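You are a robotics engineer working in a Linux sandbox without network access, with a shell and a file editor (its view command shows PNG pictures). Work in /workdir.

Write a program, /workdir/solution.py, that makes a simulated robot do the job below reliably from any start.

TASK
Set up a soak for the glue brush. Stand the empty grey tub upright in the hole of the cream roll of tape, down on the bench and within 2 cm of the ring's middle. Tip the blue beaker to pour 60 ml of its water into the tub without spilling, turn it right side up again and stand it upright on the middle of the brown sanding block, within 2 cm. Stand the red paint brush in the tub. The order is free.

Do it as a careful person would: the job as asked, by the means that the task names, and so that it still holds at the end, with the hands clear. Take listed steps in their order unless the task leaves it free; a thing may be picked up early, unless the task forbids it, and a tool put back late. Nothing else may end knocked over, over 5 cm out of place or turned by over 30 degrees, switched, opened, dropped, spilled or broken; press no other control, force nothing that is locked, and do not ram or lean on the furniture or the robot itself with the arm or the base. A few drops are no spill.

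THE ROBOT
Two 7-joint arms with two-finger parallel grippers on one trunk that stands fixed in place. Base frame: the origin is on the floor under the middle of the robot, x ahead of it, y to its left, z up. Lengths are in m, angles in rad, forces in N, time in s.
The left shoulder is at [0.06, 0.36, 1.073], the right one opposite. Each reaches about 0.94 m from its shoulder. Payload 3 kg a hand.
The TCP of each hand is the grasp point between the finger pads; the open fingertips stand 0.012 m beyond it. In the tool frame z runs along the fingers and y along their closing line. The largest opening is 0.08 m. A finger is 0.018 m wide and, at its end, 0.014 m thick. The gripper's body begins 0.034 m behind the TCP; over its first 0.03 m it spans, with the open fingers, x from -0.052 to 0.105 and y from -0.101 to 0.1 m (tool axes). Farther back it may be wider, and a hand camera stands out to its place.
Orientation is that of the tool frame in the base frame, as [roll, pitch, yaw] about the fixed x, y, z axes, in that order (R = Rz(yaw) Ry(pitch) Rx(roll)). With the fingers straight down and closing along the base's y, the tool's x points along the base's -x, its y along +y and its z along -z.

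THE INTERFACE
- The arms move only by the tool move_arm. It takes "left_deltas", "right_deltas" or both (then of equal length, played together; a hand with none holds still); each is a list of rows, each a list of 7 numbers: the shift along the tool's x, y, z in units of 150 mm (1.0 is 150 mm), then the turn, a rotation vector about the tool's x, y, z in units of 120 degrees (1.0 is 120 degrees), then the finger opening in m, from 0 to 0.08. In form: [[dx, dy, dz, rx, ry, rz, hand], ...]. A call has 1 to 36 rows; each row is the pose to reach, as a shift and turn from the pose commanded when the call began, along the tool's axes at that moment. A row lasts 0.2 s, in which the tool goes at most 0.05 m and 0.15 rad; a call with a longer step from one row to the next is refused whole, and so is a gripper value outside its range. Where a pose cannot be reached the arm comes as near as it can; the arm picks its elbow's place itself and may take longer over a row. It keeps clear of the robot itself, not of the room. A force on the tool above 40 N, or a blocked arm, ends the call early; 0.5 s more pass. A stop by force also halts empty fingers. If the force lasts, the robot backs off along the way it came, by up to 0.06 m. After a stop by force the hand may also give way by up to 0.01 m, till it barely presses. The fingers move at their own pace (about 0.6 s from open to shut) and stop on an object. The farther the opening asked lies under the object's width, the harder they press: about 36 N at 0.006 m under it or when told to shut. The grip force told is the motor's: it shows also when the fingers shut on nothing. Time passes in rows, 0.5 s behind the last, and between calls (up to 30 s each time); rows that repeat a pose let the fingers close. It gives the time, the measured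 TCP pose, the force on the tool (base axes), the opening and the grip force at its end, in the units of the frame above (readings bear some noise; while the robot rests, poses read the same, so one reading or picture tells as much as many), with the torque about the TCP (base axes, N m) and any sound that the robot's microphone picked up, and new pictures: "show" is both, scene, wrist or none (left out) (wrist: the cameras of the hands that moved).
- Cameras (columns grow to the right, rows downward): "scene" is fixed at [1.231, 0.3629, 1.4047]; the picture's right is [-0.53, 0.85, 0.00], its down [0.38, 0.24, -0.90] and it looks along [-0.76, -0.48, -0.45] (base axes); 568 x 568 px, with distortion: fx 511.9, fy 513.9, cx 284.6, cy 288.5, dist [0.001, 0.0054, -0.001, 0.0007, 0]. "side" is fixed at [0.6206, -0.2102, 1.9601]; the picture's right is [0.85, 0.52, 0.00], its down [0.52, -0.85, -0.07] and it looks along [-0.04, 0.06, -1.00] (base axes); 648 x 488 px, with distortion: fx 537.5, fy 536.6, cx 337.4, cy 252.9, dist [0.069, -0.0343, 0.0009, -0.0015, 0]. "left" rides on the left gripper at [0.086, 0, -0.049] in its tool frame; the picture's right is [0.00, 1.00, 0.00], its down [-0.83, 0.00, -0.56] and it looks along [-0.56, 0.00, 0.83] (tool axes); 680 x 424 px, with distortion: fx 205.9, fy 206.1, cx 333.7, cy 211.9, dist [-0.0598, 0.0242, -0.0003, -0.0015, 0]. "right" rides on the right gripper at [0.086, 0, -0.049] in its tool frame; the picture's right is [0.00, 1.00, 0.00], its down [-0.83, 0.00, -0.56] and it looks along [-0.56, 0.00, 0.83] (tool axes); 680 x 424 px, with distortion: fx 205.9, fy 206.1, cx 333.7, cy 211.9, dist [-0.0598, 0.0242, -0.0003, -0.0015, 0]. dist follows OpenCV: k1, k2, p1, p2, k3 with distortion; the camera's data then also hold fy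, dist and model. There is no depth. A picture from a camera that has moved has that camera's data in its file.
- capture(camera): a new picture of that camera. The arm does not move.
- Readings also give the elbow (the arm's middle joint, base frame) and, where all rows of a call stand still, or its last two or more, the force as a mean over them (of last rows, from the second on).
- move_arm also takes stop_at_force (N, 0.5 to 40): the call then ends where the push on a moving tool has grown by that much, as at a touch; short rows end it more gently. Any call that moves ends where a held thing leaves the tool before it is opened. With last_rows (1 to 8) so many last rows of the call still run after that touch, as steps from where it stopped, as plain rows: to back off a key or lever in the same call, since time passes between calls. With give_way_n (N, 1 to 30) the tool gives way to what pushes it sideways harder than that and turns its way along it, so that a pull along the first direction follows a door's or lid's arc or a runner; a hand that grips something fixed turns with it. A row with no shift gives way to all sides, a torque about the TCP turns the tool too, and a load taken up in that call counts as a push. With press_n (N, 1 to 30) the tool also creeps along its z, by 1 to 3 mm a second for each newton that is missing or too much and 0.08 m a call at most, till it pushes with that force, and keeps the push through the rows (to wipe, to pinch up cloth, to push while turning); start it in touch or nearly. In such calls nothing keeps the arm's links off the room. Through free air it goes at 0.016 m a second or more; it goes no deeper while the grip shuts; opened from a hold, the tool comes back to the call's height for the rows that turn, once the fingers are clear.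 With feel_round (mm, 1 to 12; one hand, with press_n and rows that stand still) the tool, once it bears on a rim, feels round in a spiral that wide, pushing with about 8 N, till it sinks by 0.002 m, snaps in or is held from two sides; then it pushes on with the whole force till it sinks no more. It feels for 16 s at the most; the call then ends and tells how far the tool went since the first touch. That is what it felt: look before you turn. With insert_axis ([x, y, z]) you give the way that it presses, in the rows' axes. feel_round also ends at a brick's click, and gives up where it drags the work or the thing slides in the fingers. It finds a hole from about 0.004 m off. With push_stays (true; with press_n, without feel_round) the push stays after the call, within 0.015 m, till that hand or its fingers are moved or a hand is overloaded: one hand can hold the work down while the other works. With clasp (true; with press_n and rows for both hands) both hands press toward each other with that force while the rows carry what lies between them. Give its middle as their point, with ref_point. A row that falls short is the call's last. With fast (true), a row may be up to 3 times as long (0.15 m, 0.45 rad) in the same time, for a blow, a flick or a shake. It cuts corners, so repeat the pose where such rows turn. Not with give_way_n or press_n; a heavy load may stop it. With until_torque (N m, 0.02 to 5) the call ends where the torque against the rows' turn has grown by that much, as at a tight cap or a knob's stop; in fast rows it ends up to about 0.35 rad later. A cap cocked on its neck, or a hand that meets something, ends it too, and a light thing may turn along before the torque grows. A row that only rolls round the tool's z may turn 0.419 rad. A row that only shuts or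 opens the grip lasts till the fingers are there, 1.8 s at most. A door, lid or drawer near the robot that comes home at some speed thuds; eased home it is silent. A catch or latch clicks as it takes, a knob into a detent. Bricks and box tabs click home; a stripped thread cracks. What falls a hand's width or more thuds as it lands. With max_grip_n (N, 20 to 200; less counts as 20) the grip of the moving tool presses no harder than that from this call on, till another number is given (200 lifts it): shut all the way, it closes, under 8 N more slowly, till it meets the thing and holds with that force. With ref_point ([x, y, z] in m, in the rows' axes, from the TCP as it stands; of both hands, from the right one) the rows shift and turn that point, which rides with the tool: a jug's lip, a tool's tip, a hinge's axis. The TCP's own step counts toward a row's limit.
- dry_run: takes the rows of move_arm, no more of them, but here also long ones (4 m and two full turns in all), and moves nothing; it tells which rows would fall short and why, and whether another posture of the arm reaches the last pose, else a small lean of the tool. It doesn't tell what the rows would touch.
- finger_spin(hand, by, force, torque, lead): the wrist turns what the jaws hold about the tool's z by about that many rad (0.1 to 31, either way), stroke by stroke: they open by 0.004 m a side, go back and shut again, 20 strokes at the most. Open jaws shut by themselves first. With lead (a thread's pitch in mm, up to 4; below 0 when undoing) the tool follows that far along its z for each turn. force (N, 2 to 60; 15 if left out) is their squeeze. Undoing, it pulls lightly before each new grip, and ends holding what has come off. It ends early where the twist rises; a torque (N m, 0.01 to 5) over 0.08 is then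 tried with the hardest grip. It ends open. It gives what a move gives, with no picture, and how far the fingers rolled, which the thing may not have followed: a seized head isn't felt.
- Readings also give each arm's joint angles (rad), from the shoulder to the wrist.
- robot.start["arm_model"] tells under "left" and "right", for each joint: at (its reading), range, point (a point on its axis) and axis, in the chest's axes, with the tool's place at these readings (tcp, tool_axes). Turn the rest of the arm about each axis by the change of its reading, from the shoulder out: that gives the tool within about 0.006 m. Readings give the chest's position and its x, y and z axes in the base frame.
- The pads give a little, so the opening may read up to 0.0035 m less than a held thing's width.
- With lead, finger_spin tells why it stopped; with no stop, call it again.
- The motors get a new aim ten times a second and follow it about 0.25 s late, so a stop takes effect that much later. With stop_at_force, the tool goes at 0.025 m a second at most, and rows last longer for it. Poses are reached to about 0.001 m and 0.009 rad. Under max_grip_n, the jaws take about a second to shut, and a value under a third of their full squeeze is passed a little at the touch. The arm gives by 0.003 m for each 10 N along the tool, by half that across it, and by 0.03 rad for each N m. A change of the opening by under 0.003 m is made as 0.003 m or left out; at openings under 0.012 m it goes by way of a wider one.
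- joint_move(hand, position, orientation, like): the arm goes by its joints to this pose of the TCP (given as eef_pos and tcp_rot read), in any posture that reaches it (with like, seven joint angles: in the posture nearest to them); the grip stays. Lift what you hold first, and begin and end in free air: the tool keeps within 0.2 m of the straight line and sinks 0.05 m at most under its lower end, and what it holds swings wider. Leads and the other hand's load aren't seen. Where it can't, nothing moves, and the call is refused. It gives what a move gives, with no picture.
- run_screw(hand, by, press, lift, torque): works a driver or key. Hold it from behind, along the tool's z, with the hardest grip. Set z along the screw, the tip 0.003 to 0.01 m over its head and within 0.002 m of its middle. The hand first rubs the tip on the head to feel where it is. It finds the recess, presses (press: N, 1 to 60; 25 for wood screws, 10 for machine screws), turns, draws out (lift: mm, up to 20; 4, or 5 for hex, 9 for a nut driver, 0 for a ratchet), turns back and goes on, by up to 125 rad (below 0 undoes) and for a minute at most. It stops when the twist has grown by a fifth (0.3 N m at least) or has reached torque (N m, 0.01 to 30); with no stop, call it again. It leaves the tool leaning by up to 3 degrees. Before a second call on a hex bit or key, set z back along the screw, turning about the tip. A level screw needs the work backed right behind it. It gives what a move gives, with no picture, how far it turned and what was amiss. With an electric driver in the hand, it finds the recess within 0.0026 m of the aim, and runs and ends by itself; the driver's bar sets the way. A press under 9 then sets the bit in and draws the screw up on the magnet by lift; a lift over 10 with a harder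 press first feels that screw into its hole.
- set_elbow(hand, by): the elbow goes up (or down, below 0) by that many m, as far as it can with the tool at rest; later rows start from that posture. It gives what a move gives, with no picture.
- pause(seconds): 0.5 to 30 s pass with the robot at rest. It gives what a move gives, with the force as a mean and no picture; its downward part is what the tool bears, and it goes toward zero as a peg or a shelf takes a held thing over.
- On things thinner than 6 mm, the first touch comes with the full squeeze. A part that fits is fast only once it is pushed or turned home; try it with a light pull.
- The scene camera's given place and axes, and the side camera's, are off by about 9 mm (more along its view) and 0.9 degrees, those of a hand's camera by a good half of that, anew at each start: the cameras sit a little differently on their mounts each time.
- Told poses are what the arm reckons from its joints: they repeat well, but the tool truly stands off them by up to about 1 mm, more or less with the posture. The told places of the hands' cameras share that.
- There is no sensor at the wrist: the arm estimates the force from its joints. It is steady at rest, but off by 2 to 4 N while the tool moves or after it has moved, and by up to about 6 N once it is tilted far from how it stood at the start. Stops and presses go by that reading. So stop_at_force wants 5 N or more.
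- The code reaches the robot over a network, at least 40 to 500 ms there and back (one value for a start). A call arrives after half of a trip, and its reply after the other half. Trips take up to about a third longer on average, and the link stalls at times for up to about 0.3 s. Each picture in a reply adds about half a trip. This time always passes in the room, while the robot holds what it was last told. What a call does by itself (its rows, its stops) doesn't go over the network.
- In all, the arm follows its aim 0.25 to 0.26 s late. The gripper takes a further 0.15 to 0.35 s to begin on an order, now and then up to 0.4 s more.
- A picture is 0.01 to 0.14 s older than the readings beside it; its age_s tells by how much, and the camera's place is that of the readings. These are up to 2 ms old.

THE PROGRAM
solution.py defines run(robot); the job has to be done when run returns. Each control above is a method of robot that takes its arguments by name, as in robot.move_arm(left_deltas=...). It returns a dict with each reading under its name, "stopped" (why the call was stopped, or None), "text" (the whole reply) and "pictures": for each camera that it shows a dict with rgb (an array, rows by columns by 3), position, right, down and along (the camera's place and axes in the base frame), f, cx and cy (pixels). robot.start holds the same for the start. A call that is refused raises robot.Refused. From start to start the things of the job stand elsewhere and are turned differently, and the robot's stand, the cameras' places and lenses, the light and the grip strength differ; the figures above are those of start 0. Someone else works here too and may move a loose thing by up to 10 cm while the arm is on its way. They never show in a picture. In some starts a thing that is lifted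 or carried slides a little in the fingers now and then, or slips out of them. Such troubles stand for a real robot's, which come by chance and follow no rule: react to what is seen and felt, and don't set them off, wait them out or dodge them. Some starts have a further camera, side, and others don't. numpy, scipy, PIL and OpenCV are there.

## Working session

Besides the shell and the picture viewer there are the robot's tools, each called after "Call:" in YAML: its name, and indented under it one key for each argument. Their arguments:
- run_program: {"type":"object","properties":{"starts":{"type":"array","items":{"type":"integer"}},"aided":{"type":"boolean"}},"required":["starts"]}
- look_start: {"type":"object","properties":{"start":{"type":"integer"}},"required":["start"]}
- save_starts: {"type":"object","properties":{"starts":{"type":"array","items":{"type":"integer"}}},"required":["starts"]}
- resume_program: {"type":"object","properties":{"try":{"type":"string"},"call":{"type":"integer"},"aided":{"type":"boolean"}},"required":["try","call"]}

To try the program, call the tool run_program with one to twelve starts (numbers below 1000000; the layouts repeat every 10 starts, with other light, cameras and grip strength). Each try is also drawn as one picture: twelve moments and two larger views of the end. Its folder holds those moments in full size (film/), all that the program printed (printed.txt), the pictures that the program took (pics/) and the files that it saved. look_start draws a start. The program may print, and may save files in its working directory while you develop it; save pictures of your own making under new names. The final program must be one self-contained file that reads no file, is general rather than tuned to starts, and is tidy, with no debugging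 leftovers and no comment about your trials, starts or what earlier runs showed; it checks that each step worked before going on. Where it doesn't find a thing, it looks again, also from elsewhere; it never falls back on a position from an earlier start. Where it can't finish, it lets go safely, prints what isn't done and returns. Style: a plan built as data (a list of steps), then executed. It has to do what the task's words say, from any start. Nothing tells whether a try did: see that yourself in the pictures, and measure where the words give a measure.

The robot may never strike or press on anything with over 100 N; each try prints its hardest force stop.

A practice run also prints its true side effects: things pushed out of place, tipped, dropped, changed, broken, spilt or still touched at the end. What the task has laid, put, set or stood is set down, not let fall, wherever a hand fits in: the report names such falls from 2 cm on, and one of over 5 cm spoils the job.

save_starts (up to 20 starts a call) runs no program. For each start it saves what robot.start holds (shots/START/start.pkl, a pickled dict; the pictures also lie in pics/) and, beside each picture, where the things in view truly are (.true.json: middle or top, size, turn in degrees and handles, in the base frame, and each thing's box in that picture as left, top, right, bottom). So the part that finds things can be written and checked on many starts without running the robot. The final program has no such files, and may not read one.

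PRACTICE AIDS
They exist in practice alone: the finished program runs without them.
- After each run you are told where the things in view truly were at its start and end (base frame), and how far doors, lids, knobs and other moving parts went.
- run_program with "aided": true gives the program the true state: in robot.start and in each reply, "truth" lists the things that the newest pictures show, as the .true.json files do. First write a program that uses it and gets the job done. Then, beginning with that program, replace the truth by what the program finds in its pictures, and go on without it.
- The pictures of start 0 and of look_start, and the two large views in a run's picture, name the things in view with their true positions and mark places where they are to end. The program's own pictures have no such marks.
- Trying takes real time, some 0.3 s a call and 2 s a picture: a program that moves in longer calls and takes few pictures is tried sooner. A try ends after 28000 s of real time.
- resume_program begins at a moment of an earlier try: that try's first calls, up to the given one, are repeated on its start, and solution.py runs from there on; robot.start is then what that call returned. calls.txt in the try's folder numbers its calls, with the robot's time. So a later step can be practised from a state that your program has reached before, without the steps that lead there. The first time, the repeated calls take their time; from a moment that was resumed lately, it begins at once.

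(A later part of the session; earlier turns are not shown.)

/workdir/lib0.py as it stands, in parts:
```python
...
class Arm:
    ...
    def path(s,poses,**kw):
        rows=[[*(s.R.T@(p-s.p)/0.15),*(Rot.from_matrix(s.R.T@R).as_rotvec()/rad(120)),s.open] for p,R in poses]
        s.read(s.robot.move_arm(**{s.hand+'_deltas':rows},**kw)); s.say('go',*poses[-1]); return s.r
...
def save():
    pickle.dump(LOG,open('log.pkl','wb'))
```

View /workdir/runs/025_start100/film.png

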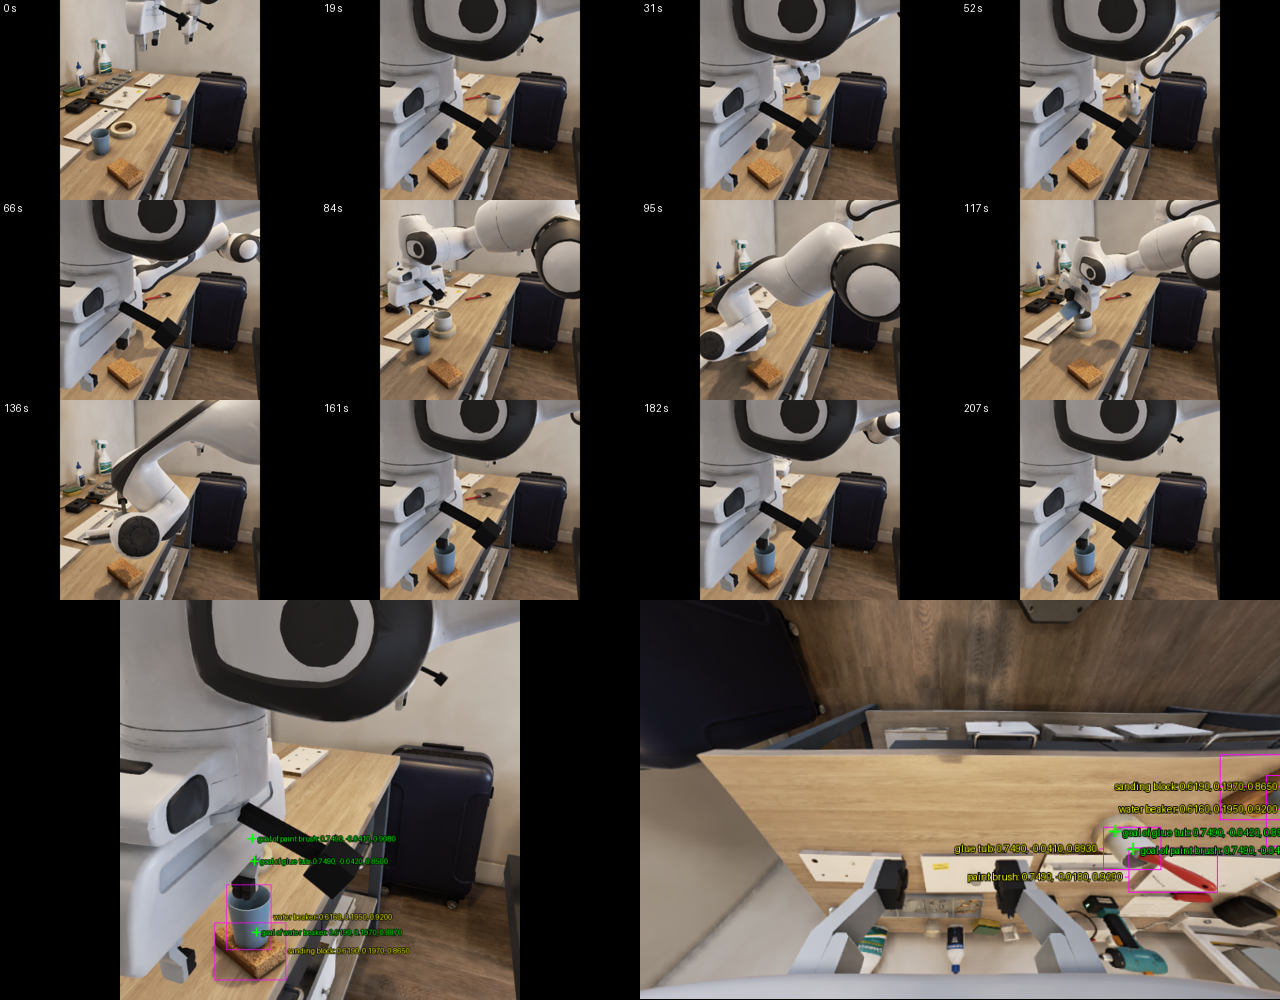

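View /workdir/runs/025_start109/film.png

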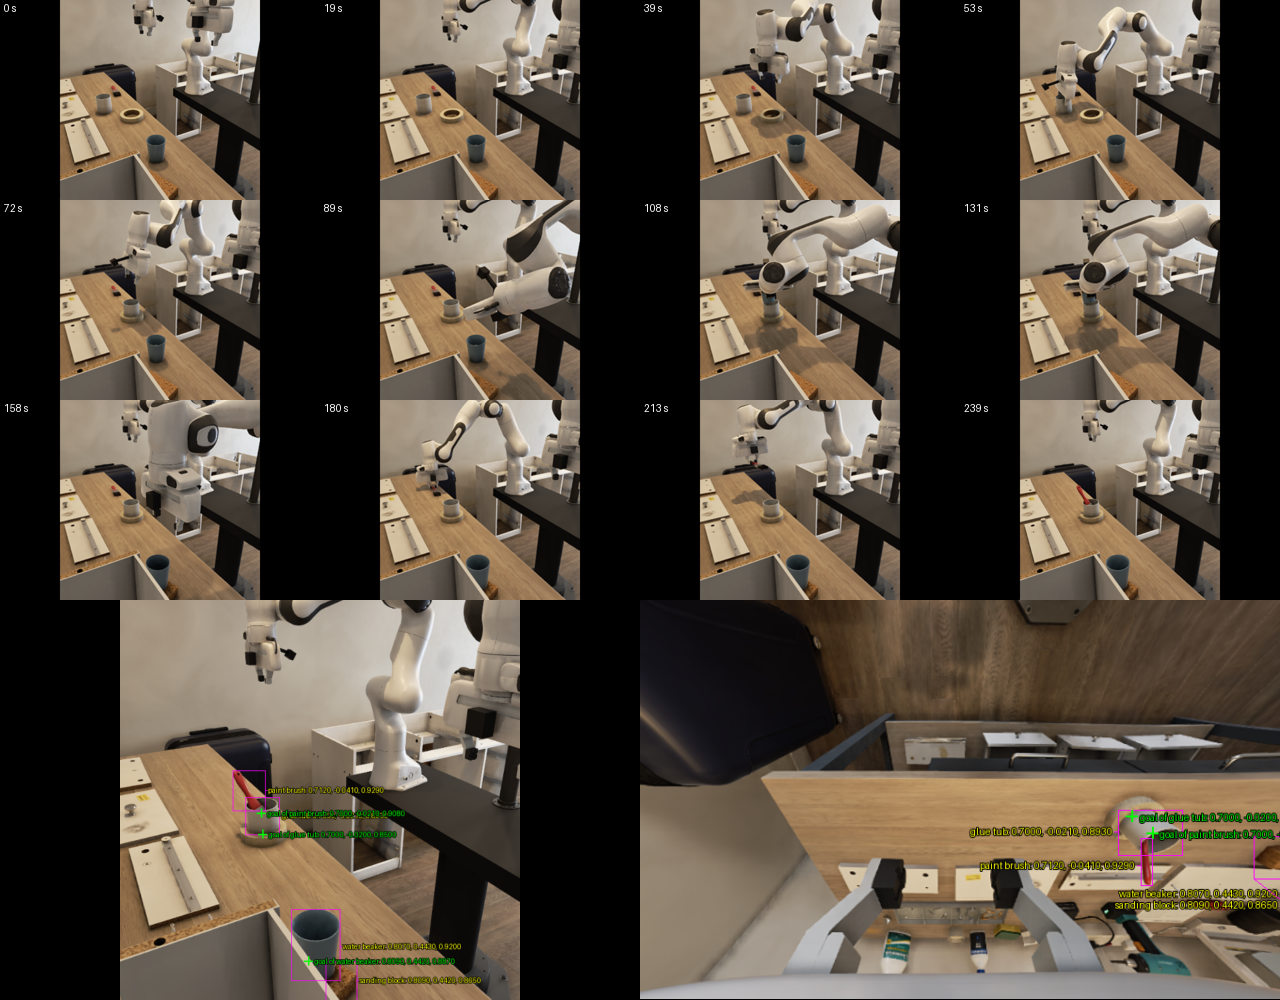

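```bash
cd /workdir && ls runs/025_start109 runs/025_start109/film; ls runs/025_start109/pics | tail -30; tail -60 runs/025_start109/calls.txt | cut -c1-200
```

```text
runs/025_start109:
calls.txt
film
film.png
pics
printed.txt
solution.py

runs/025_start109/film:
00_0s.png
01_19s.png
02_39s.png
03_53s.png
04_72s.png
05_89s.png
06_108s.png
07_131s.png
08_158s.png
09_180s.png
10_213s.png
11_239s.png
131_right.json
131_right.png
133_right.json
133_right.png
138_right.json
138_right.png
140_right.json
140_right.png
145_right.json
145_right.png
147_right.json
147_right.png
149_right.json
149_right.png
151_right.json
151_right.png
154_right.json
154_right.png
156_right.json
156_right.png
158_right.json
158_right.png
162_right.json
162_right.png
165_right.json
165_right.png
167_right.json
167_right.png
178_right.json
178_right.png
91 150.6 s move_arm
92 152.3 s move_arm
93 154.9 s joint_move
94 154.9 s capture
95 155.8 s joint_move
96 155.8 s capture
97 158.5 s move_arm
98 159.2 s move_arm
99 161.6 s joint_move
100 164.0 s joint_move
101 164.1 s capture
102 165.9 s joint_move
103 166.0 s capture
104 170.6 s joint_move
105 170.7 s capture
106 172.7 s move_arm
107 172.8 s capture
108 174.5 s move_arm
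109 174.5 s capture
110 176.3 s move_arm
111 178.1 s move_arm
112 179.8 s move_arm
113 179.8 s capture
114 183.3 s move_arm
115 183.3 s capture
116 186.0 s move_arm
117 187.7 s move_arm
118 190.2 s joint_move
119 190.2 s capture
120 192.1 s joint_move
121 192.2 s capture
122 194.3 s joint_move
123 194.3 s capture
124 195.9 s joint_move
125 196.0 s capture
126 200.5 s joint_move
127 200.5 s capture
128 202.6 s move_arm
129 202.6 s capture
130 204.5 s move_arm
131 204.6 s capture
132 205.9 s move_arm
133 207.6 s move_arm
134 209.2 s move_arm
135 209.2 s capture
136 212.7 s move_arm
137 212.7 s capture
138 216.8 s move_arm
139 216.8 s capture
140 217.7 s move_arm
141 222.1 s move_arm
142 224.8 s move_arm
143 226.2 s move_arm
144 228.3 s move_arm
145 229.5 s move_arm
146 231.6 s move_arm
147 233.2 s move_arm
148 235.7 s joint_move
149 235.8 s capture
150 239.2 s joint_move
```

```bash
cd /workdir && cat > endv.py <<'E'
import sys,glob,os
from PIL import Image, ImageDraw
runs=sorted(glob.glob('runs/'+sys.argv[1]))
W,H=340,260
cols=4
im=Image.new('RGB',(cols*W,((len(runs)+cols-1)//cols)*H))
for k,r in enumerate(runs):
    f=sorted(glob.glob(r+'/pics/*.png'))[-1]
    p=Image.open(f).convert('RGB').crop((333-110,80,333+110,80+168)).resize((W,H),Image.LANCZOS)
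    ImageDraw.Draw(p).text((4,4),r[-3:]+' '+os.path.basename(f),fill='yellow')
    im.paste(p,((k%cols)*W,(k//cols)*H))
im.save('v/ends.png')
E
python3 endv.py '025_*'
```

```text
(no output)
```

View /workdir/v/ends.png

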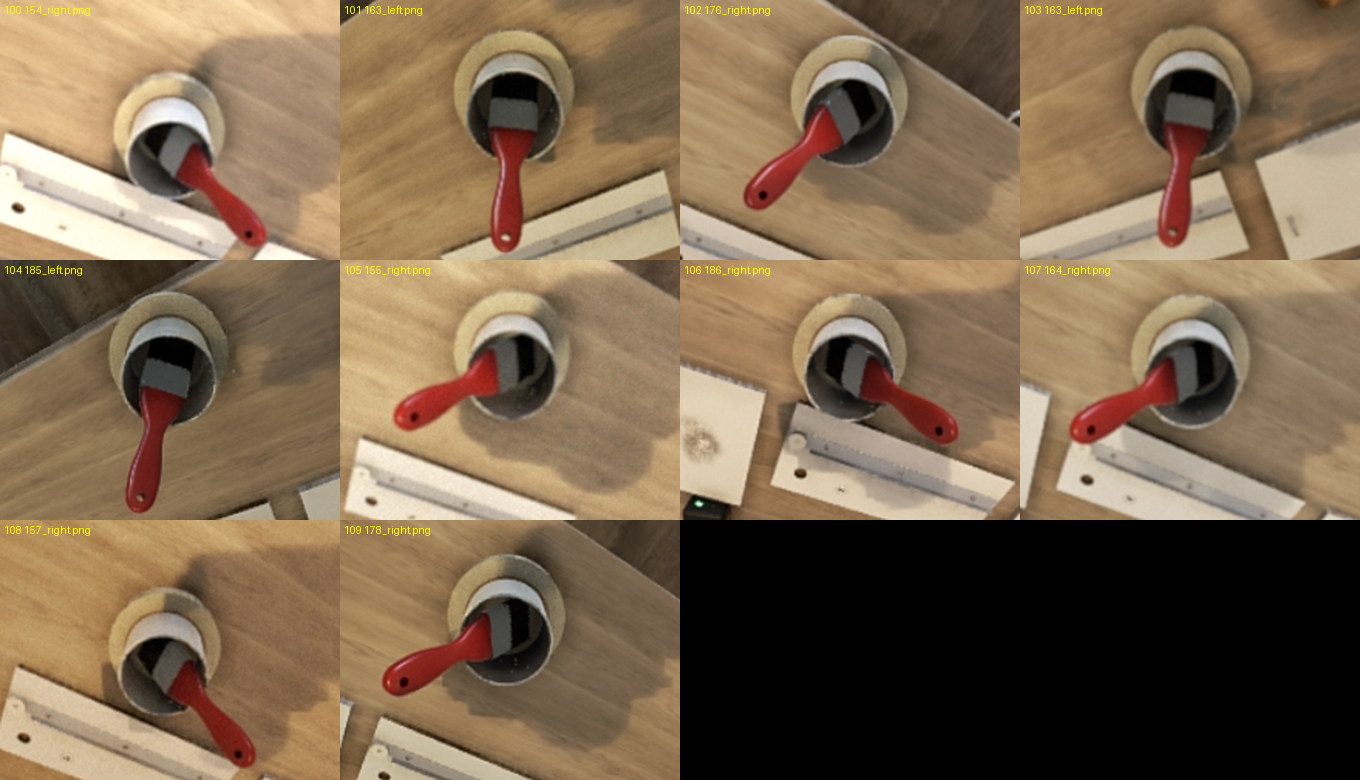

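Call:
run_program:
  starts: [210,311,412,513,614,715,816,917,1018,1119,1220,1321]
  aided: false

```text
start 210: the program ran to its end; ended at 243 s after 152 calls; force stops 0; side effects: none; picture: runs/026_start210/film.png
truly, at the start (base frame, m): glue tub middle [0.594, -0.304, 0.893], turned 177.0 degrees; workbench top top [0.952, -0.05, 0.85], turned -180.0 degrees; water beaker middle [0.763, 0.109, 0.89], turned -119.0 degrees; sanding block middle [0.619, 0.197, 0.865], turned 156.0 degrees; paint brush middle [0.732, -0.461, 0.857], turned -128.0 degrees; masking tape middle [0.749, -0.042, 0.862], turned -180.0 degrees
truly, at the end (base frame, m): glue tub middle [0.75, -0.042, 0.893], turned 151.0 degrees; workbench top top [0.952, -0.05, 0.85], turned -180.0 degrees; water beaker middle [0.618, 0.198, 0.92], turned -105.0 degrees; sanding block middle [0.619, 0.197, 0.865], turned 156.0 degrees; paint brush middle [0.751, -0.018, 0.929], turned -91.0 degrees
truly, parts that move: right cam lock turns from 0 (shut) to 185 (open) degrees: 0 at the start, 0 to 0 on the way, 0 at the end; left bench drawer slides from 0 (shut) to 380 (open) mm: 0 at the start, 0 to 0 on the way, 0 at the end; drawer box right wheel turns from 0 (shut) to 360 (open) degrees: 0 at the start, 0 to 0 on the way, 0 at the end; side panel runner roller turns from 0 (shut) to 360 (open) degrees: 0 at the start, 0 to 0 on the way, 0 at the end; clutch collar turns from 0 (shut) to 315 (open) degrees: 315 at the start, 315 to 315 on the way, 315 at the end; screwdriver bit turns from 0 (shut) to 360 (open) degrees: 0 at the start, 0 to 0 on the way, 0 at the end; right bench drawer slides from 0 (shut) to 380 (open) mm: 0 at the start, 0 to 0 on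 the way, 0 at the end; direction switch slides from 0 (shut) to 12 (open) mm: 0 at the start, 0 to 0 on the way, 0 at the end
Setback in 'stand the tub in the ring': the right arm was stopped: stopped in row 6 (right hand): the held thing left the tool; the commanded pose is now the measured one
Poured 59 ml.
All done.

start 311: the program ran to its end; ended at 279 s after 147 calls; force stops 0; side effects: none; picture: runs/026_start311/film.png
truly, at the start (base frame, m): glue tub middle [0.752, -0.197, 0.893], turned 58.0 degrees; workbench top top [0.952, 0.0, 0.85], turned -180.0 degrees; water beaker middle [0.596, 0.187, 0.89], turned 160.0 degrees; sanding block middle [0.741, 0.338, 0.865], turned -36.0 degrees; paint brush middle [0.711, -0.558, 0.857], turned 106.0 degrees; masking tape middle [0.678, 0.038, 0.862], turned -180.0 degrees
truly, at the end (base frame, m): glue tub middle [0.675, 0.038, 0.893], turned 58.0 degrees; workbench top top [0.952, 0.0, 0.85], turned -180.0 degrees; water beaker middle [0.738, 0.337, 0.92], turned -179.0 degrees; sanding block middle [0.741, 0.338, 0.865], turned -36.0 degrees; paint brush middle [0.69, 0.02, 0.929], turned 131.0 degrees
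truly, parts that move: left bench drawer slides from 0 (shut) to 380 (open) mm: 0 at the start, 0 to 0 on the way, 0 at the end; right cam lock turns from 0 (shut) to 185 (open) degrees: 0 at the start, 0 to 0 on the way, 0 at the end; drawer box right wheel turns from 0 (shut) to 360 (open) degrees: 0 at the start, 0 to 0 on the way, 0 at the end; direction switch slides from 0 (shut) to 12 (open) mm: 0 at the start, 0 to 0 on the way, 0 at the end; side panel runner roller turns from 0 (shut) to 360 (open) degrees: 0 at the start, 0 to 0 on the way, 0 at the end; screwdriver bit turns from 0 (shut) to 360 (open) degrees: 0 at the start, 0 to 0 on the way, 0 at the end; clutch collar turns from 0 (shut) to 315 (open) degrees: 315 at the start, 315 to 315 on the way, 315 at the end; screwdriver trigger slides from 0 (shut) to 7 (open) mm: -0 at the start, -0 to -0 on the way, -0 at the end
Poured 58 ml.
All done.

start 412: the program ran to its end; ended at 241 s after 128 calls; force stops 0; side effects: none; picture: runs/026_start412/film.png
truly, at the start (base frame, m): glue tub middle [0.72, -0.164, 0.893], turned 66.0 degrees; workbench top top [1.002, 0.0, 0.85], turned -180.0 degrees; water beaker middle [0.721, 0.095, 0.89], turned 94.0 degrees; sanding block middle [0.753, 0.368, 0.865], turned 165.0 degrees; paint brush middle [0.683, -0.342, 0.857], turned -176.0 degrees; masking tape middle [0.663, -0.015, 0.862], turned -180.0 degrees
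truly, at the end (base frame, m): glue tub middle [0.663, -0.015, 0.893], turned 66.0 degrees; workbench top top [1.002, 0.0, 0.85], turned -180.0 degrees; water beaker middle [0.751, 0.367, 0.92], turned 114.0 degrees; sanding block middle [0.753, 0.368, 0.865], turned 165.0 degrees; paint brush middle [0.682, -0.029, 0.929], turned 144.0 degrees
truly, parts that move: left bench drawer slides from 0 (shut) to 380 (open) mm: 0 at the start, 0 to 0 on the way, 0 at the end; drawer box right wheel turns from 0 (shut) to 360 (open) degrees: 0 at the start, 0 to 0 on the way, 0 at the end; right cam lock turns from 0 (shut) to 185 (open) degrees: 0 at the start, 0 to 0 on the way, 0 at the end; side panel runner roller turns from 0 (shut) to 360 (open) degrees: 0 at the start, 0 to 0 on the way, 0 at the end; right bench drawer slides from 0 (shut) to 380 (open) mm: 0 at the start, 0 to 0 on the way, 0 at the end; clutch collar turns from 0 (shut) to 315 (open) degrees: 315 at the start, 315 to 315 on the way, 315 at the end; screwdriver trigger slides from 0 (shut) to 7 (open) mm: -0 at the start, -0 to -0 on the way, -0 at the end; screwdriver bit turns from 0 (shut) to 360 (open) degrees: 0 at the start, 0 to 0 on the way, 0 at the end
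Poured 58 ml.
All done.

start 513: the program ran to its end; ended at 280 s after 156 calls; force stops 0; side effects: none; picture: runs/026_start513/film.png
truly, at the start (base frame, m): glue tub middle [0.685, -0.196, 0.893], turned -149.0 degrees; workbench top top [0.902, -0.05, 0.85], turned -180.0 degrees; water beaker middle [0.581, 0.157, 0.89], turned 87.0 degrees; sanding block middle [0.618, 0.279, 0.865], turned 110.0 degrees; paint brush middle [0.599, -0.568, 0.857], turned 47.0 degrees; masking tape middle [0.687, 0.105, 0.862], turned -180.0 degrees; runner screw middle [0.822, 0.06, 0.86], turned -91.0 degrees; cam bolt middle [0.874, 0.16, 0.874], turned -89.0 degrees; drawer runner middle [0.821, -0.05, 0.867], turned -91.0 degrees; runner screw middle [0.82, -0.05, 0.86], turned -91.0 degrees; bolted drawer front middle [0.867, 0.295, 0.856], turned -89.0 degrees; direction switch middle [1.033, 0.074, 1.044], slid to 0.0 (shut 0.0, open 0.012); runner side panel middle [0.84, -0.05, 0.856], turned -91.0 degrees
truly, at the end (base frame, m): glue tub middle [0.687, 0.105, 0.893], turned -147.0 degrees; workbench top top [0.902, -0.05, 0.85], turned -180.0 degrees; water beaker middle [0.615, 0.28, 0.92], turned 67.0 degrees; sanding block middle [0.618, 0.279, 0.865], turned 110.0 degrees; paint brush middle [0.707, 0.093, 0.929], turned 147.0 degrees; inspection sticker middle [0.823, -0.485, 0.862], turned -83.0 degrees
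truly, parts that move: direction switch slides from 0 (shut) to 12 (open) mm: 0 at the start, 0 to 0 on the way, 0 at the end; right cam lock turns from 0 (shut) to 185 (open) degrees: 0 at the start, 0 to 0 on the way, 0 at the end; left bench drawer slides from 0 (shut) to 380 (open) mm: 0 at the start, 0 to 0 on the way, 0 at the end; drawer box right wheel turns from 0 (shut) to 360 (open) degrees: 0 at the start, 0 to 0 on the way, 0 at the end; side panel runner roller turns from 0 (shut) to 360 (open) degrees: 0 at the start, 0 to 0 on the way, 0 at the end; clutch collar turns from 0 (shut) to 315 (open) degrees: 315 at the start, 315 to 315 on the way, 315 at the end; screwdriver bit turns from 0 (shut) to 360 (open) degrees: 0 at the start, 0 to 0 on the way, 0 at the end; screwdriver trigger slides from 0 (shut) to 7 (open) mm: -0 at the start, -0 to -0 on the way, -0 at the end
Setback in 'stand the tub in the ring': the tub is no longer where it was
Poured 58 ml.
All done.

start 614: the program ran to its end; ended at 282 s after 133 calls; force stops 0; side effects: none; picture: runs/026_start614/film.png
truly, at the start (base frame, m): glue tub middle [0.694, -0.231, 0.893], turned 87.0 degrees; workbench top top [0.902, 0.0, 0.85], turned 180.0 degrees; water beaker middle [0.69, 0.104, 0.89], turned 179.0 degrees; sanding block middle [0.596, 0.343, 0.865], turned -21.0 degrees; paint brush middle [0.638, -0.538, 0.857], turned 94.0 degrees; masking tape middle [0.553, 0.117, 0.862], turned 180.0 degrees; runner screw middle [0.822, 0.11, 0.86], turned -91.0 degrees
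truly, at the end (base frame, m): glue tub middle [0.553, 0.116, 0.893], turned 86.0 degrees; workbench top top [0.902, 0.0, 0.85], turned 180.0 degrees; water beaker middle [0.595, 0.344, 0.92], turned -141.0 degrees; sanding block middle [0.596, 0.343, 0.865], turned -21.0 degrees; paint brush middle [0.571, 0.101, 0.929], turned 138.0 degrees; inspection sticker middle [0.823, -0.436, 0.862], turned -83.0 degrees; masking tape middle [0.553, 0.117, 0.862], turned 180.0 degrees
truly, parts that move: right cam lock turns from 0 (shut) to 185 (open) degrees: 0 at the start, 0 to 0 on the way, 0 at the end; left bench drawer slides from 0 (shut) to 380 (open) mm: 0 at the start, 0 to 0 on the way, 0 at the end; drawer box right wheel turns from 0 (shut) to 360 (open) degrees: 0 at the start, 0 to 0 on the way, 0 at the end; side panel runner roller turns from 0 (shut) to 360 (open) degrees: 0 at the start, 0 to 0 on the way, 0 at the end; clutch collar turns from 0 (shut) to 315 (open) degrees: 315 at the start, 315 to 315 on the way, 315 at the end; screwdriver bit turns from 0 (shut) to 360 (open) degrees: 0 at the start, 0 to 0 on the way, 0 at the end; direction switch slides from 0 (shut) to 12 (open) mm: 0 at the start, 0 to 0 on the way, 0 at the end; screwdriver trigger slides from 0 (shut) to 7 (open) mm: -0 at the start, -0 to -0 on the way, -0 at the end
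Poured 58 ml.
All done.

start 715: the program ran to its end; ended at 220 s after 130 calls; force stops 0; side effects: none; picture: runs/026_start715/film.png
truly, at the start (base frame, m): glue tub middle [0.765, -0.289, 0.893], turned -102.0 degrees; workbench top top [1.002, -0.05, 0.85], turned 180.0 degrees; water beaker middle [0.681, 0.081, 0.89], turned 123.0 degrees; sanding block middle [0.796, 0.331, 0.865], turned 75.0 degrees; paint brush middle [0.712, -0.454, 0.857], turned 177.0 degrees; masking tape middle [0.712, -0.073, 0.862], turned 180.0 degrees
truly, at the end (base frame, m): glue tub middle [0.712, -0.073, 0.893], turned -102.0 degrees; workbench top top [1.002, -0.05, 0.85], turned 180.0 degrees; water beaker middle [0.794, 0.328, 0.92], turned 154.0 degrees; sanding block middle [0.796, 0.331, 0.865], turned 75.0 degrees; paint brush middle [0.729, -0.089, 0.929], turned 136.0 degrees
truly, parts that move: left bench drawer slides from 0 (shut) to 380 (open) mm: 0 at the start, 0 to 0 on the way, 0 at the end; drawer box right wheel turns from 0 (shut) to 360 (open) degrees: 0 at the start, 0 to 0 on the way, 0 at the end; right cam lock turns from 0 (shut) to 185 (open) degrees: 0 at the start, 0 to 0 on the way, 0 at the end; side panel runner roller turns from 0 (shut) to 360 (open) degrees: 0 at the start, 0 to 0 on the way, 0 at the end; right bench drawer slides from 0 (shut) to 380 (open) mm: 0 at the start, 0 to 0 on the way, 0 at the end; screwdriver bit turns from 0 (shut) to 360 (open) degrees: 0 at the start, 0 to 0 on the way, 0 at the end; clutch collar turns from 0 (shut) to 315 (open) degrees: 315 at the start, 315 to 315 on the way, 315 at the end; screwdriver trigger slides from 0 (shut) to 7 (open) mm: -0 at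 the start, -0 to -0 on the way, -0 at the end
Poured 62 ml.
All done.

start 816: the program ran to its end; ended at 284 s after 149 calls; force stops 0; side effects: none; picture: runs/026_start816/film.png
truly, at the start (base frame, m): glue tub middle [0.586, -0.205, 0.893], turned 20.0 degrees; workbench top top [0.902, 0.0, 0.85], turned -180.0 degrees; water beaker middle [0.718, 0.094, 0.89], turned -173.0 degrees; sanding block middle [0.653, 0.35, 0.865], turned -56.0 degrees; paint brush middle [0.549, -0.455, 0.857], turned -123.0 degrees; masking tape middle [0.706, -0.113, 0.862], turned -180.0 degrees
truly, at the end (base frame, m): glue tub middle [0.706, -0.113, 0.893], turned 19.0 degrees; workbench top top [0.902, 0.0, 0.85], turned -180.0 degrees; water beaker middle [0.652, 0.349, 0.92], turned -163.0 degrees; sanding block middle [0.653, 0.35, 0.865], turned -56.0 degrees; paint brush middle [0.703, -0.09, 0.929], turned -83.0 degrees; right cam lock middle [0.919, 0.553, 1.118], turned to 0.0 degrees (shut 0.0, open 185.0); inspection sticker middle [0.823, -0.435, 0.862], turned -83.0 degrees
truly, parts that move: right cam lock turns from 0 (shut) to 185 (open) degrees: 0 at the start, 0 to 0 on the way, 0 at the end; left bench drawer slides from 0 (shut) to 380 (open) mm: 0 at the start, 0 to 0 on the way, 0 at the end; drawer box right wheel turns from 0 (shut) to 360 (open) degrees: 0 at the start, 0 to 0 on the way, 0 at the end; direction switch slides from 0 (shut) to 12 (open) mm: 0 at the start, 0 to 0 on the way, 0 at the end; side panel runner roller turns from 0 (shut) to 360 (open) degrees: 0 at the start, 0 to 0 on the way, 0 at the end; clutch collar turns from 0 (shut) to 315 (open) degrees: 315 at the start, 315 to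 315 on the way, 315 at the end; screwdriver bit turns from 0 (shut) to 360 (open) degrees: 0 at the start, 0 to 0 on the way, 0 at the end; screwdriver trigger slides from 0 (shut) to 7 (open) mm: -0 at the start, -0 to -0 on the way, -0 at the end
Setback in 'stand the tub in the ring': the tub is no longer where it was
Poured 58 ml.
All done.

start 917: the program ran to its end; ended at 301 s after 187 calls; force stops 0; side effects: none; picture: runs/026_start917/film.png
truly, at the start (base frame, m): glue tub middle [0.63, -0.183, 0.893], turned -88.0 degrees; workbench top top [0.902, 0.0, 0.85], turned 180.0 degrees; water beaker middle [0.542, 0.224, 0.89], turned -121.0 degrees; sanding block middle [0.567, 0.37, 0.865], turned 165.0 degrees; paint brush middle [0.609, -0.356, 0.857], turned 102.0 degrees
truly, at the end (base frame, m): glue tub middle [0.679, -0.067, 0.893], turned -87.0 degrees; workbench top top [0.902, 0.0, 0.85], turned 180.0 degrees; water beaker middle [0.565, 0.367, 0.92], turned -110.0 degrees; sanding block middle [0.567, 0.37, 0.865], turned 165.0 degrees; paint brush middle [0.689, -0.088, 0.929], turned 117.0 degrees; inspection sticker middle [0.823, -0.436, 0.862], turned -83.0 degrees; right cam lock middle [0.919, 0.553, 1.118], turned to 0.0 degrees (shut 0.0, open 185.0)
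truly, parts that move: right cam lock turns from 0 (shut) to 185 (open) degrees: 0 at the start, 0 to 0 on the way, 0 at the end; left bench drawer slides from 0 (shut) to 380 (open) mm: 0 at the start, 0 to 0 on the way, 0 at the end; direction switch slides from 0 (shut) to 12 (open) mm: 0 at the start, 0 to 0 on the way, 0 at the end; drawer box right wheel turns from 0 (shut) to 360 (open) degrees: 0 at the start, 0 to 0 on the way, 0 at the end; side panel runner roller turns from 0 (shut) to 360 (open) degrees: 0 at the start, 0 to 0 on the way, 0 at the end; clutch collar turns from 0 (shut) to 315 (open) degrees: 315 at the start, 315 to 315 on the way, 315 at the end; screwdriver bit turns from 0 (shut) to 360 (open) degrees: 0 at the start, 0 to 0 on the way, 0 at the end; screwdriver trigger slides from 0 (shut) to 7 (open) mm: -0 at the start, -0 to -0 on the way, -0 at the end
Setback in 'pour 60 ml into the tub': the beaker has slid down in the fingers
Setback in 'stand the brush in the tub': the right arm was stopped: stopped in row 8 (right hand): the held thing left the tool; the commanded pose is now the measured one
Poured 59 ml.
All done.

start 1018: the program ran to its end; ended at 230 s after 128 calls; force stops 0; side effects: none; picture: runs/026_start1018/film.png
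truly, at the start (base frame, m): glue tub middle [0.742, -0.163, 0.893], turned 143.0 degrees; workbench top top [0.952, 0.0, 0.85], turned 180.0 degrees; water beaker middle [0.752, 0.145, 0.89], turned -100.0 degrees; sanding block middle [0.655, 0.365, 0.865], turned 26.0 degrees; paint brush middle [0.72, -0.337, 0.857], turned -112.0 degrees
truly, at the end (base frame, m): glue tub middle [0.73, -0.014, 0.893], turned 143.0 degrees; workbench top top [0.952, 0.0, 0.85], turned 180.0 degrees; water beaker middle [0.655, 0.364, 0.92], turned -62.0 degrees; sanding block middle [0.655, 0.365, 0.865], turned 26.0 degrees; paint brush middle [0.73, 0.009, 0.929], turned -90.0 degrees
truly, parts that move: left bench drawer slides from 0 (shut) to 380 (open) mm: 0 at the start, 0 to 0 on the way, 0 at the end; right cam lock turns from 0 (shut) to 185 (open) degrees: 0 at the start, 0 to 0 on the way, 0 at the end; drawer box right wheel turns from 0 (shut) to 360 (open) degrees: 0 at the start, 0 to 0 on the way, 0 at the end; side panel runner roller turns from 0 (shut) to 360 (open) degrees: 0 at the start, 0 to 0 on the way, 0 at the end; screwdriver bit turns from 0 (shut) to 360 (open) degrees: 0 at the start, 0 to 0 on the way, 0 at the end; clutch collar turns from 0 (shut) to 315 (open) degrees: 315 at the start, 315 to 315 on the way, 315 at the end; direction switch slides from 0 (shut) to 12 (open) mm: 0 at the start, 0 to 0 on the way, 0 at the end; screwdriver trigger slides from 0 (shut) to 7 (open) mm: -0 at the start, -0 to -0 on the way, -0 at the end
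Poured 59 ml.
All done.

start 1119: the program ran to its end; ended at 294 s after 167 calls; force stops 0; side effects: none; picture: runs/026_start1119/film.png
truly, at the start (base frame, m): glue tub middle [0.796, -0.156, 0.893], turned -160.0 degrees; workbench top top [1.002, 0.05, 0.85], turned 180.0 degrees; water beaker middle [0.74, 0.307, 0.89], turned -84.0 degrees; sanding block middle [0.809, 0.442, 0.865], turned 111.0 degrees; paint brush middle [0.66, -0.394, 0.857], turned 82.0 degrees; masking tape middle [0.7, -0.02, 0.862], turned 180.0 degrees
truly, at the end (base frame, m): glue tub middle [0.7, -0.02, 0.893], turned -160.0 degrees; workbench top top [1.002, 0.05, 0.85], turned 180.0 degrees; water beaker middle [0.808, 0.444, 0.92], turned -49.0 degrees; sanding block middle [0.809, 0.442, 0.865], turned 111.0 degrees; paint brush middle [0.711, -0.041, 0.929], turned 118.0 degrees
truly, parts that move: left bench drawer slides from 0 (shut) to 380 (open) mm: 0 at the start, 0 to 0 on the way, 0 at the end; drawer box right wheel turns from 0 (shut) to 360 (open) degrees: 0 at the start, 0 to 0 on the way, 0 at the end; direction switch slides from 0 (shut) to 12 (open) mm: 0 at the start, 0 to 0 on the way, 0 at the end; side panel runner roller turns from 0 (shut) to 360 (open) degrees: 0 at the start, 0 to 0 on the way, 0 at the end; right bench drawer slides from 0 (shut) to 380 (open) mm: 0 at the start, 0 to 0 on the way, 0 at the end; screwdriver bit turns from 0 (shut) to 360 (open) degrees: 0 at the start, 0 to 0 on the way, 0 at the end; clutch collar turns from 0 (shut) to 315 (open) degrees: 315 at the start, 315 to 315 on the way, 315 at the end; grey-label battery release turns from 0 (shut) to 9 (open) degrees: -0 at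 the start, -0 to -0 on the way, -0 at the end
Setback in 'stand the brush in the tub': the brush is no longer where it was
Setback in 'stand the brush in the tub': the right arm was stopped: stopped in row 4 (right hand): the held thing left the tool; the commanded pose is now the measured one
Poured 63 ml.
All done.

start 1220: the program ran to its end; ended at 228 s after 130 calls; force stops 0; side effects: none; picture: runs/026_start1220/film.png
truly, at the start (base frame, m): glue tub middle [0.594, -0.304, 0.893], turned 177.0 degrees; workbench top top [0.952, -0.05, 0.85], turned -180.0 degrees; water beaker middle [0.763, 0.109, 0.89], turned -119.0 degrees; sanding block middle [0.619, 0.197, 0.865], turned 156.0 degrees; paint brush middle [0.732, -0.461, 0.857], turned -128.0 degrees; masking tape middle [0.749, -0.042, 0.862], turned -180.0 degrees
truly, at the end (base frame, m): glue tub middle [0.749, -0.041, 0.893], turned 177.0 degrees; workbench top top [0.952, -0.05, 0.85], turned -180.0 degrees; water beaker middle [0.616, 0.195, 0.92], turned -104.0 degrees; sanding block middle [0.619, 0.197, 0.865], turned 156.0 degrees; paint brush middle [0.749, -0.018, 0.929], turned -89.0 degrees
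truly, parts that move: right cam lock turns from 0 (shut) to 185 (open) degrees: 0 at the start, 0 to 0 on the way, 0 at the end; left bench drawer slides from 0 (shut) to 380 (open) mm: 0 at the start, 0 to 0 on the way, 0 at the end; drawer box right wheel turns from 0 (shut) to 360 (open) degrees: 0 at the start, 0 to 0 on the way, 0 at the end; side panel runner roller turns from 0 (shut) to 360 (open) degrees: 0 at the start, 0 to 0 on the way, 0 at the end; clutch collar turns from 0 (shut) to 315 (open) degrees: 315 at the start, 315 to 315 on the way, 315 at the end; screwdriver bit turns from 0 (shut) to 360 (open) degrees: 0 at the start, 0 to 0 on the way, 0 at the end; direction switch slides from 0 (shut) to 12 (open) mm: 0 at the start, 0 to 0 on the way, 0 at the end; screwdriver trigger slides from 0 (shut) to 7 (open) mm: -0 at the start, -0 to -0 on the way, -0 at the end
Poured 59 ml.
All done.

start 1321: the program ran to its end; ended at 250 s after 156 calls; force stops 0; side effects: none; picture: runs/026_start1321/film.png
truly, at the start (base frame, m): glue tub middle [0.752, -0.197, 0.893], turned 58.0 degrees; workbench top top [0.952, 0.0, 0.85], turned -180.0 degrees; water beaker middle [0.596, 0.187, 0.89], turned 160.0 degrees; sanding block middle [0.741, 0.338, 0.865], turned -36.0 degrees; paint brush middle [0.711, -0.558, 0.857], turned 106.0 degrees; masking tape middle [0.678, 0.038, 0.862], turned -180.0 degrees
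truly, at the end (base frame, m): glue tub middle [0.679, 0.04, 0.893], turned 58.0 degrees; workbench top top [0.952, 0.0, 0.85], turned -180.0 degrees; water beaker middle [0.739, 0.335, 0.92], turned -178.0 degrees; sanding block middle [0.741, 0.338, 0.865], turned -36.0 degrees; paint brush middle [0.699, 0.027, 0.929], turned 146.0 degrees
truly, parts that move: left bench drawer slides from 0 (shut) to 380 (open) mm: 0 at the start, 0 to 0 on the way, 0 at the end; right cam lock turns from 0 (shut) to 185 (open) degrees: 0 at the start, 0 to 0 on the way, 0 at the end; drawer box right wheel turns from 0 (shut) to 360 (open) degrees: 0 at the start, 0 to 0 on the way, 0 at the end; direction switch slides from 0 (shut) to 12 (open) mm: 0 at the start, 0 to 0 on the way, 0 at the end; side panel runner roller turns from 0 (shut) to 360 (open) degrees: 0 at the start, 0 to 0 on the way, 0 at the end; screwdriver bit turns from 0 (shut) to 360 (open) degrees: 0 at the start, 0 to 0 on the way, 0 at the end; clutch collar turns from 0 (shut) to 315 (open) degrees: 315 at the start, 315 to 315 on the way, 315 at the end; screwdriver trigger slides from 0 (shut) to 7 (open) mm: -0 at the start, -0 to -0 on the way, -0 at the end
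Setback in 'stand the tub in the ring': the tub is no longer where it was
Poured 60 ml.
All done.
```

```bash
cd /workdir && python3 endv.py '026_*'; for s in 025_start104 026_start513 026_start816 026_start1321; do echo $s; sed -n 20,48p runs/$s/calls.txt | awk '{printf "%s:%s ", $1,$4}'; echo; ls runs/$s/pics/*.png | xargs -n1 basename | sed -n 1,26p | tr '\n' ' '; echo; done
```

```text
025_start104
20:capture 21:move_arm 22:capture 23:joint_move 24:joint_move 25:capture 26:move_arm 27:move_arm 28:joint_move 29:joint_move 30:capture 31:joint_move 32:capture 33:move_arm 34:capture 35:move_arm 36:move_arm 37:move_arm 38:joint_move 39:capture 40:move_arm 41:move_arm 42:joint_move 43:joint_move 44:capture 45:joint_move 46:capture 47:move_arm 48:move_arm 
000_left.png 000_right.png 000_scene.png 000_side.png 003_left.png 006_left.png 008_left.png 011_left.png 013_left.png 017_right.png 020_right.png 022_right.png 025_right.png 027_right.png 031_left.png 037_right.png 040_right.png 042_right.png 048_right.png 055_left.png 057_left.png 064_right.png 066_right.png 068_right.png 071_right.png 076_right.png 
026_start513
20:capture 21:move_arm 22:capture 23:joint_move 24:joint_move 25:capture 26:move_arm 27:move_arm 28:joint_move 29:joint_move 30:capture 31:joint_move 32:capture 33:move_arm 34:capture 35:move_arm 36:move_arm 37:move_arm 38:joint_move 39:capture 40:move_arm 41:move_arm 42:joint_move 43:joint_move 44:capture 45:joint_move 46:capture 47:move_arm 48:move_arm 
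000_left.png 000_right.png 000_scene.png 000_side.png 003_left.png 006_left.png 008_left.png 011_left.png 013_left.png 017_right.png 020_right.png 022_right.png 025_right.png 027_right.png 031_left.png 038_right.png 041_right.png 043_right.png 050_right.png 056_left.png 058_left.png 065_right.png 068_right.png 070_right.png 072_right.png 077_right.png 
026_start816
20:capture 21:move_arm 22:capture 23:joint_move 24:capture 25:joint_move 26:capture 27:joint_move 28:capture 29:move_arm 30:capture 31:move_arm 32:move_arm 33:move_arm 34:joint_move 35:capture 36:joint_move 37:capture 38:joint_move 39:capture 40:joint_move 41:capture 42:joint_move 43:capture 44:move_arm 45:capture 46:move_arm 47:capture 48:move_arm 
000_left.png 000_right.png 000_scene.png 000_side.png 003_left.png 006_left.png 008_left.png 011_left.png 013_left.png 017_right.png 020_right.png 022_right.png 025_right.png 027_right.png 030_right.png 032_right.png 035_right.png 037_right.png 043_right.png 046_right.png 048_right.png 051_right.png 053_right.png 055_right.png 058_right.png 063_right.png 
026_start1321
20:capture 21:move_arm 22:capture 23:joint_move 24:joint_move 25:capture 26:move_arm 27:move_arm 28:joint_move 29:joint_move 30:capture 31:joint_move 32:capture 33:move_arm 34:capture 35:move_arm 36:move_arm 37:move_arm 38:joint_move 39:capture 40:move_arm 41:move_arm 42:joint_move 43:joint_move 44:capture 45:joint_move 46:capture 47:move_arm 48:move_arm 
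000_left.png 000_right.png 000_scene.png 000_side.png 003_left.png 006_left.png 008_left.png 011_left.png 013_left.png 017_right.png 019_right.png 022_right.png 024_right.png 027_right.png 031_left.png 038_right.png 040_right.png 042_right.png 048_right.png 055_left.png 057_left.png 063_right.png 065_right.png 068_right.png 070_right.png 075_right.png 
```

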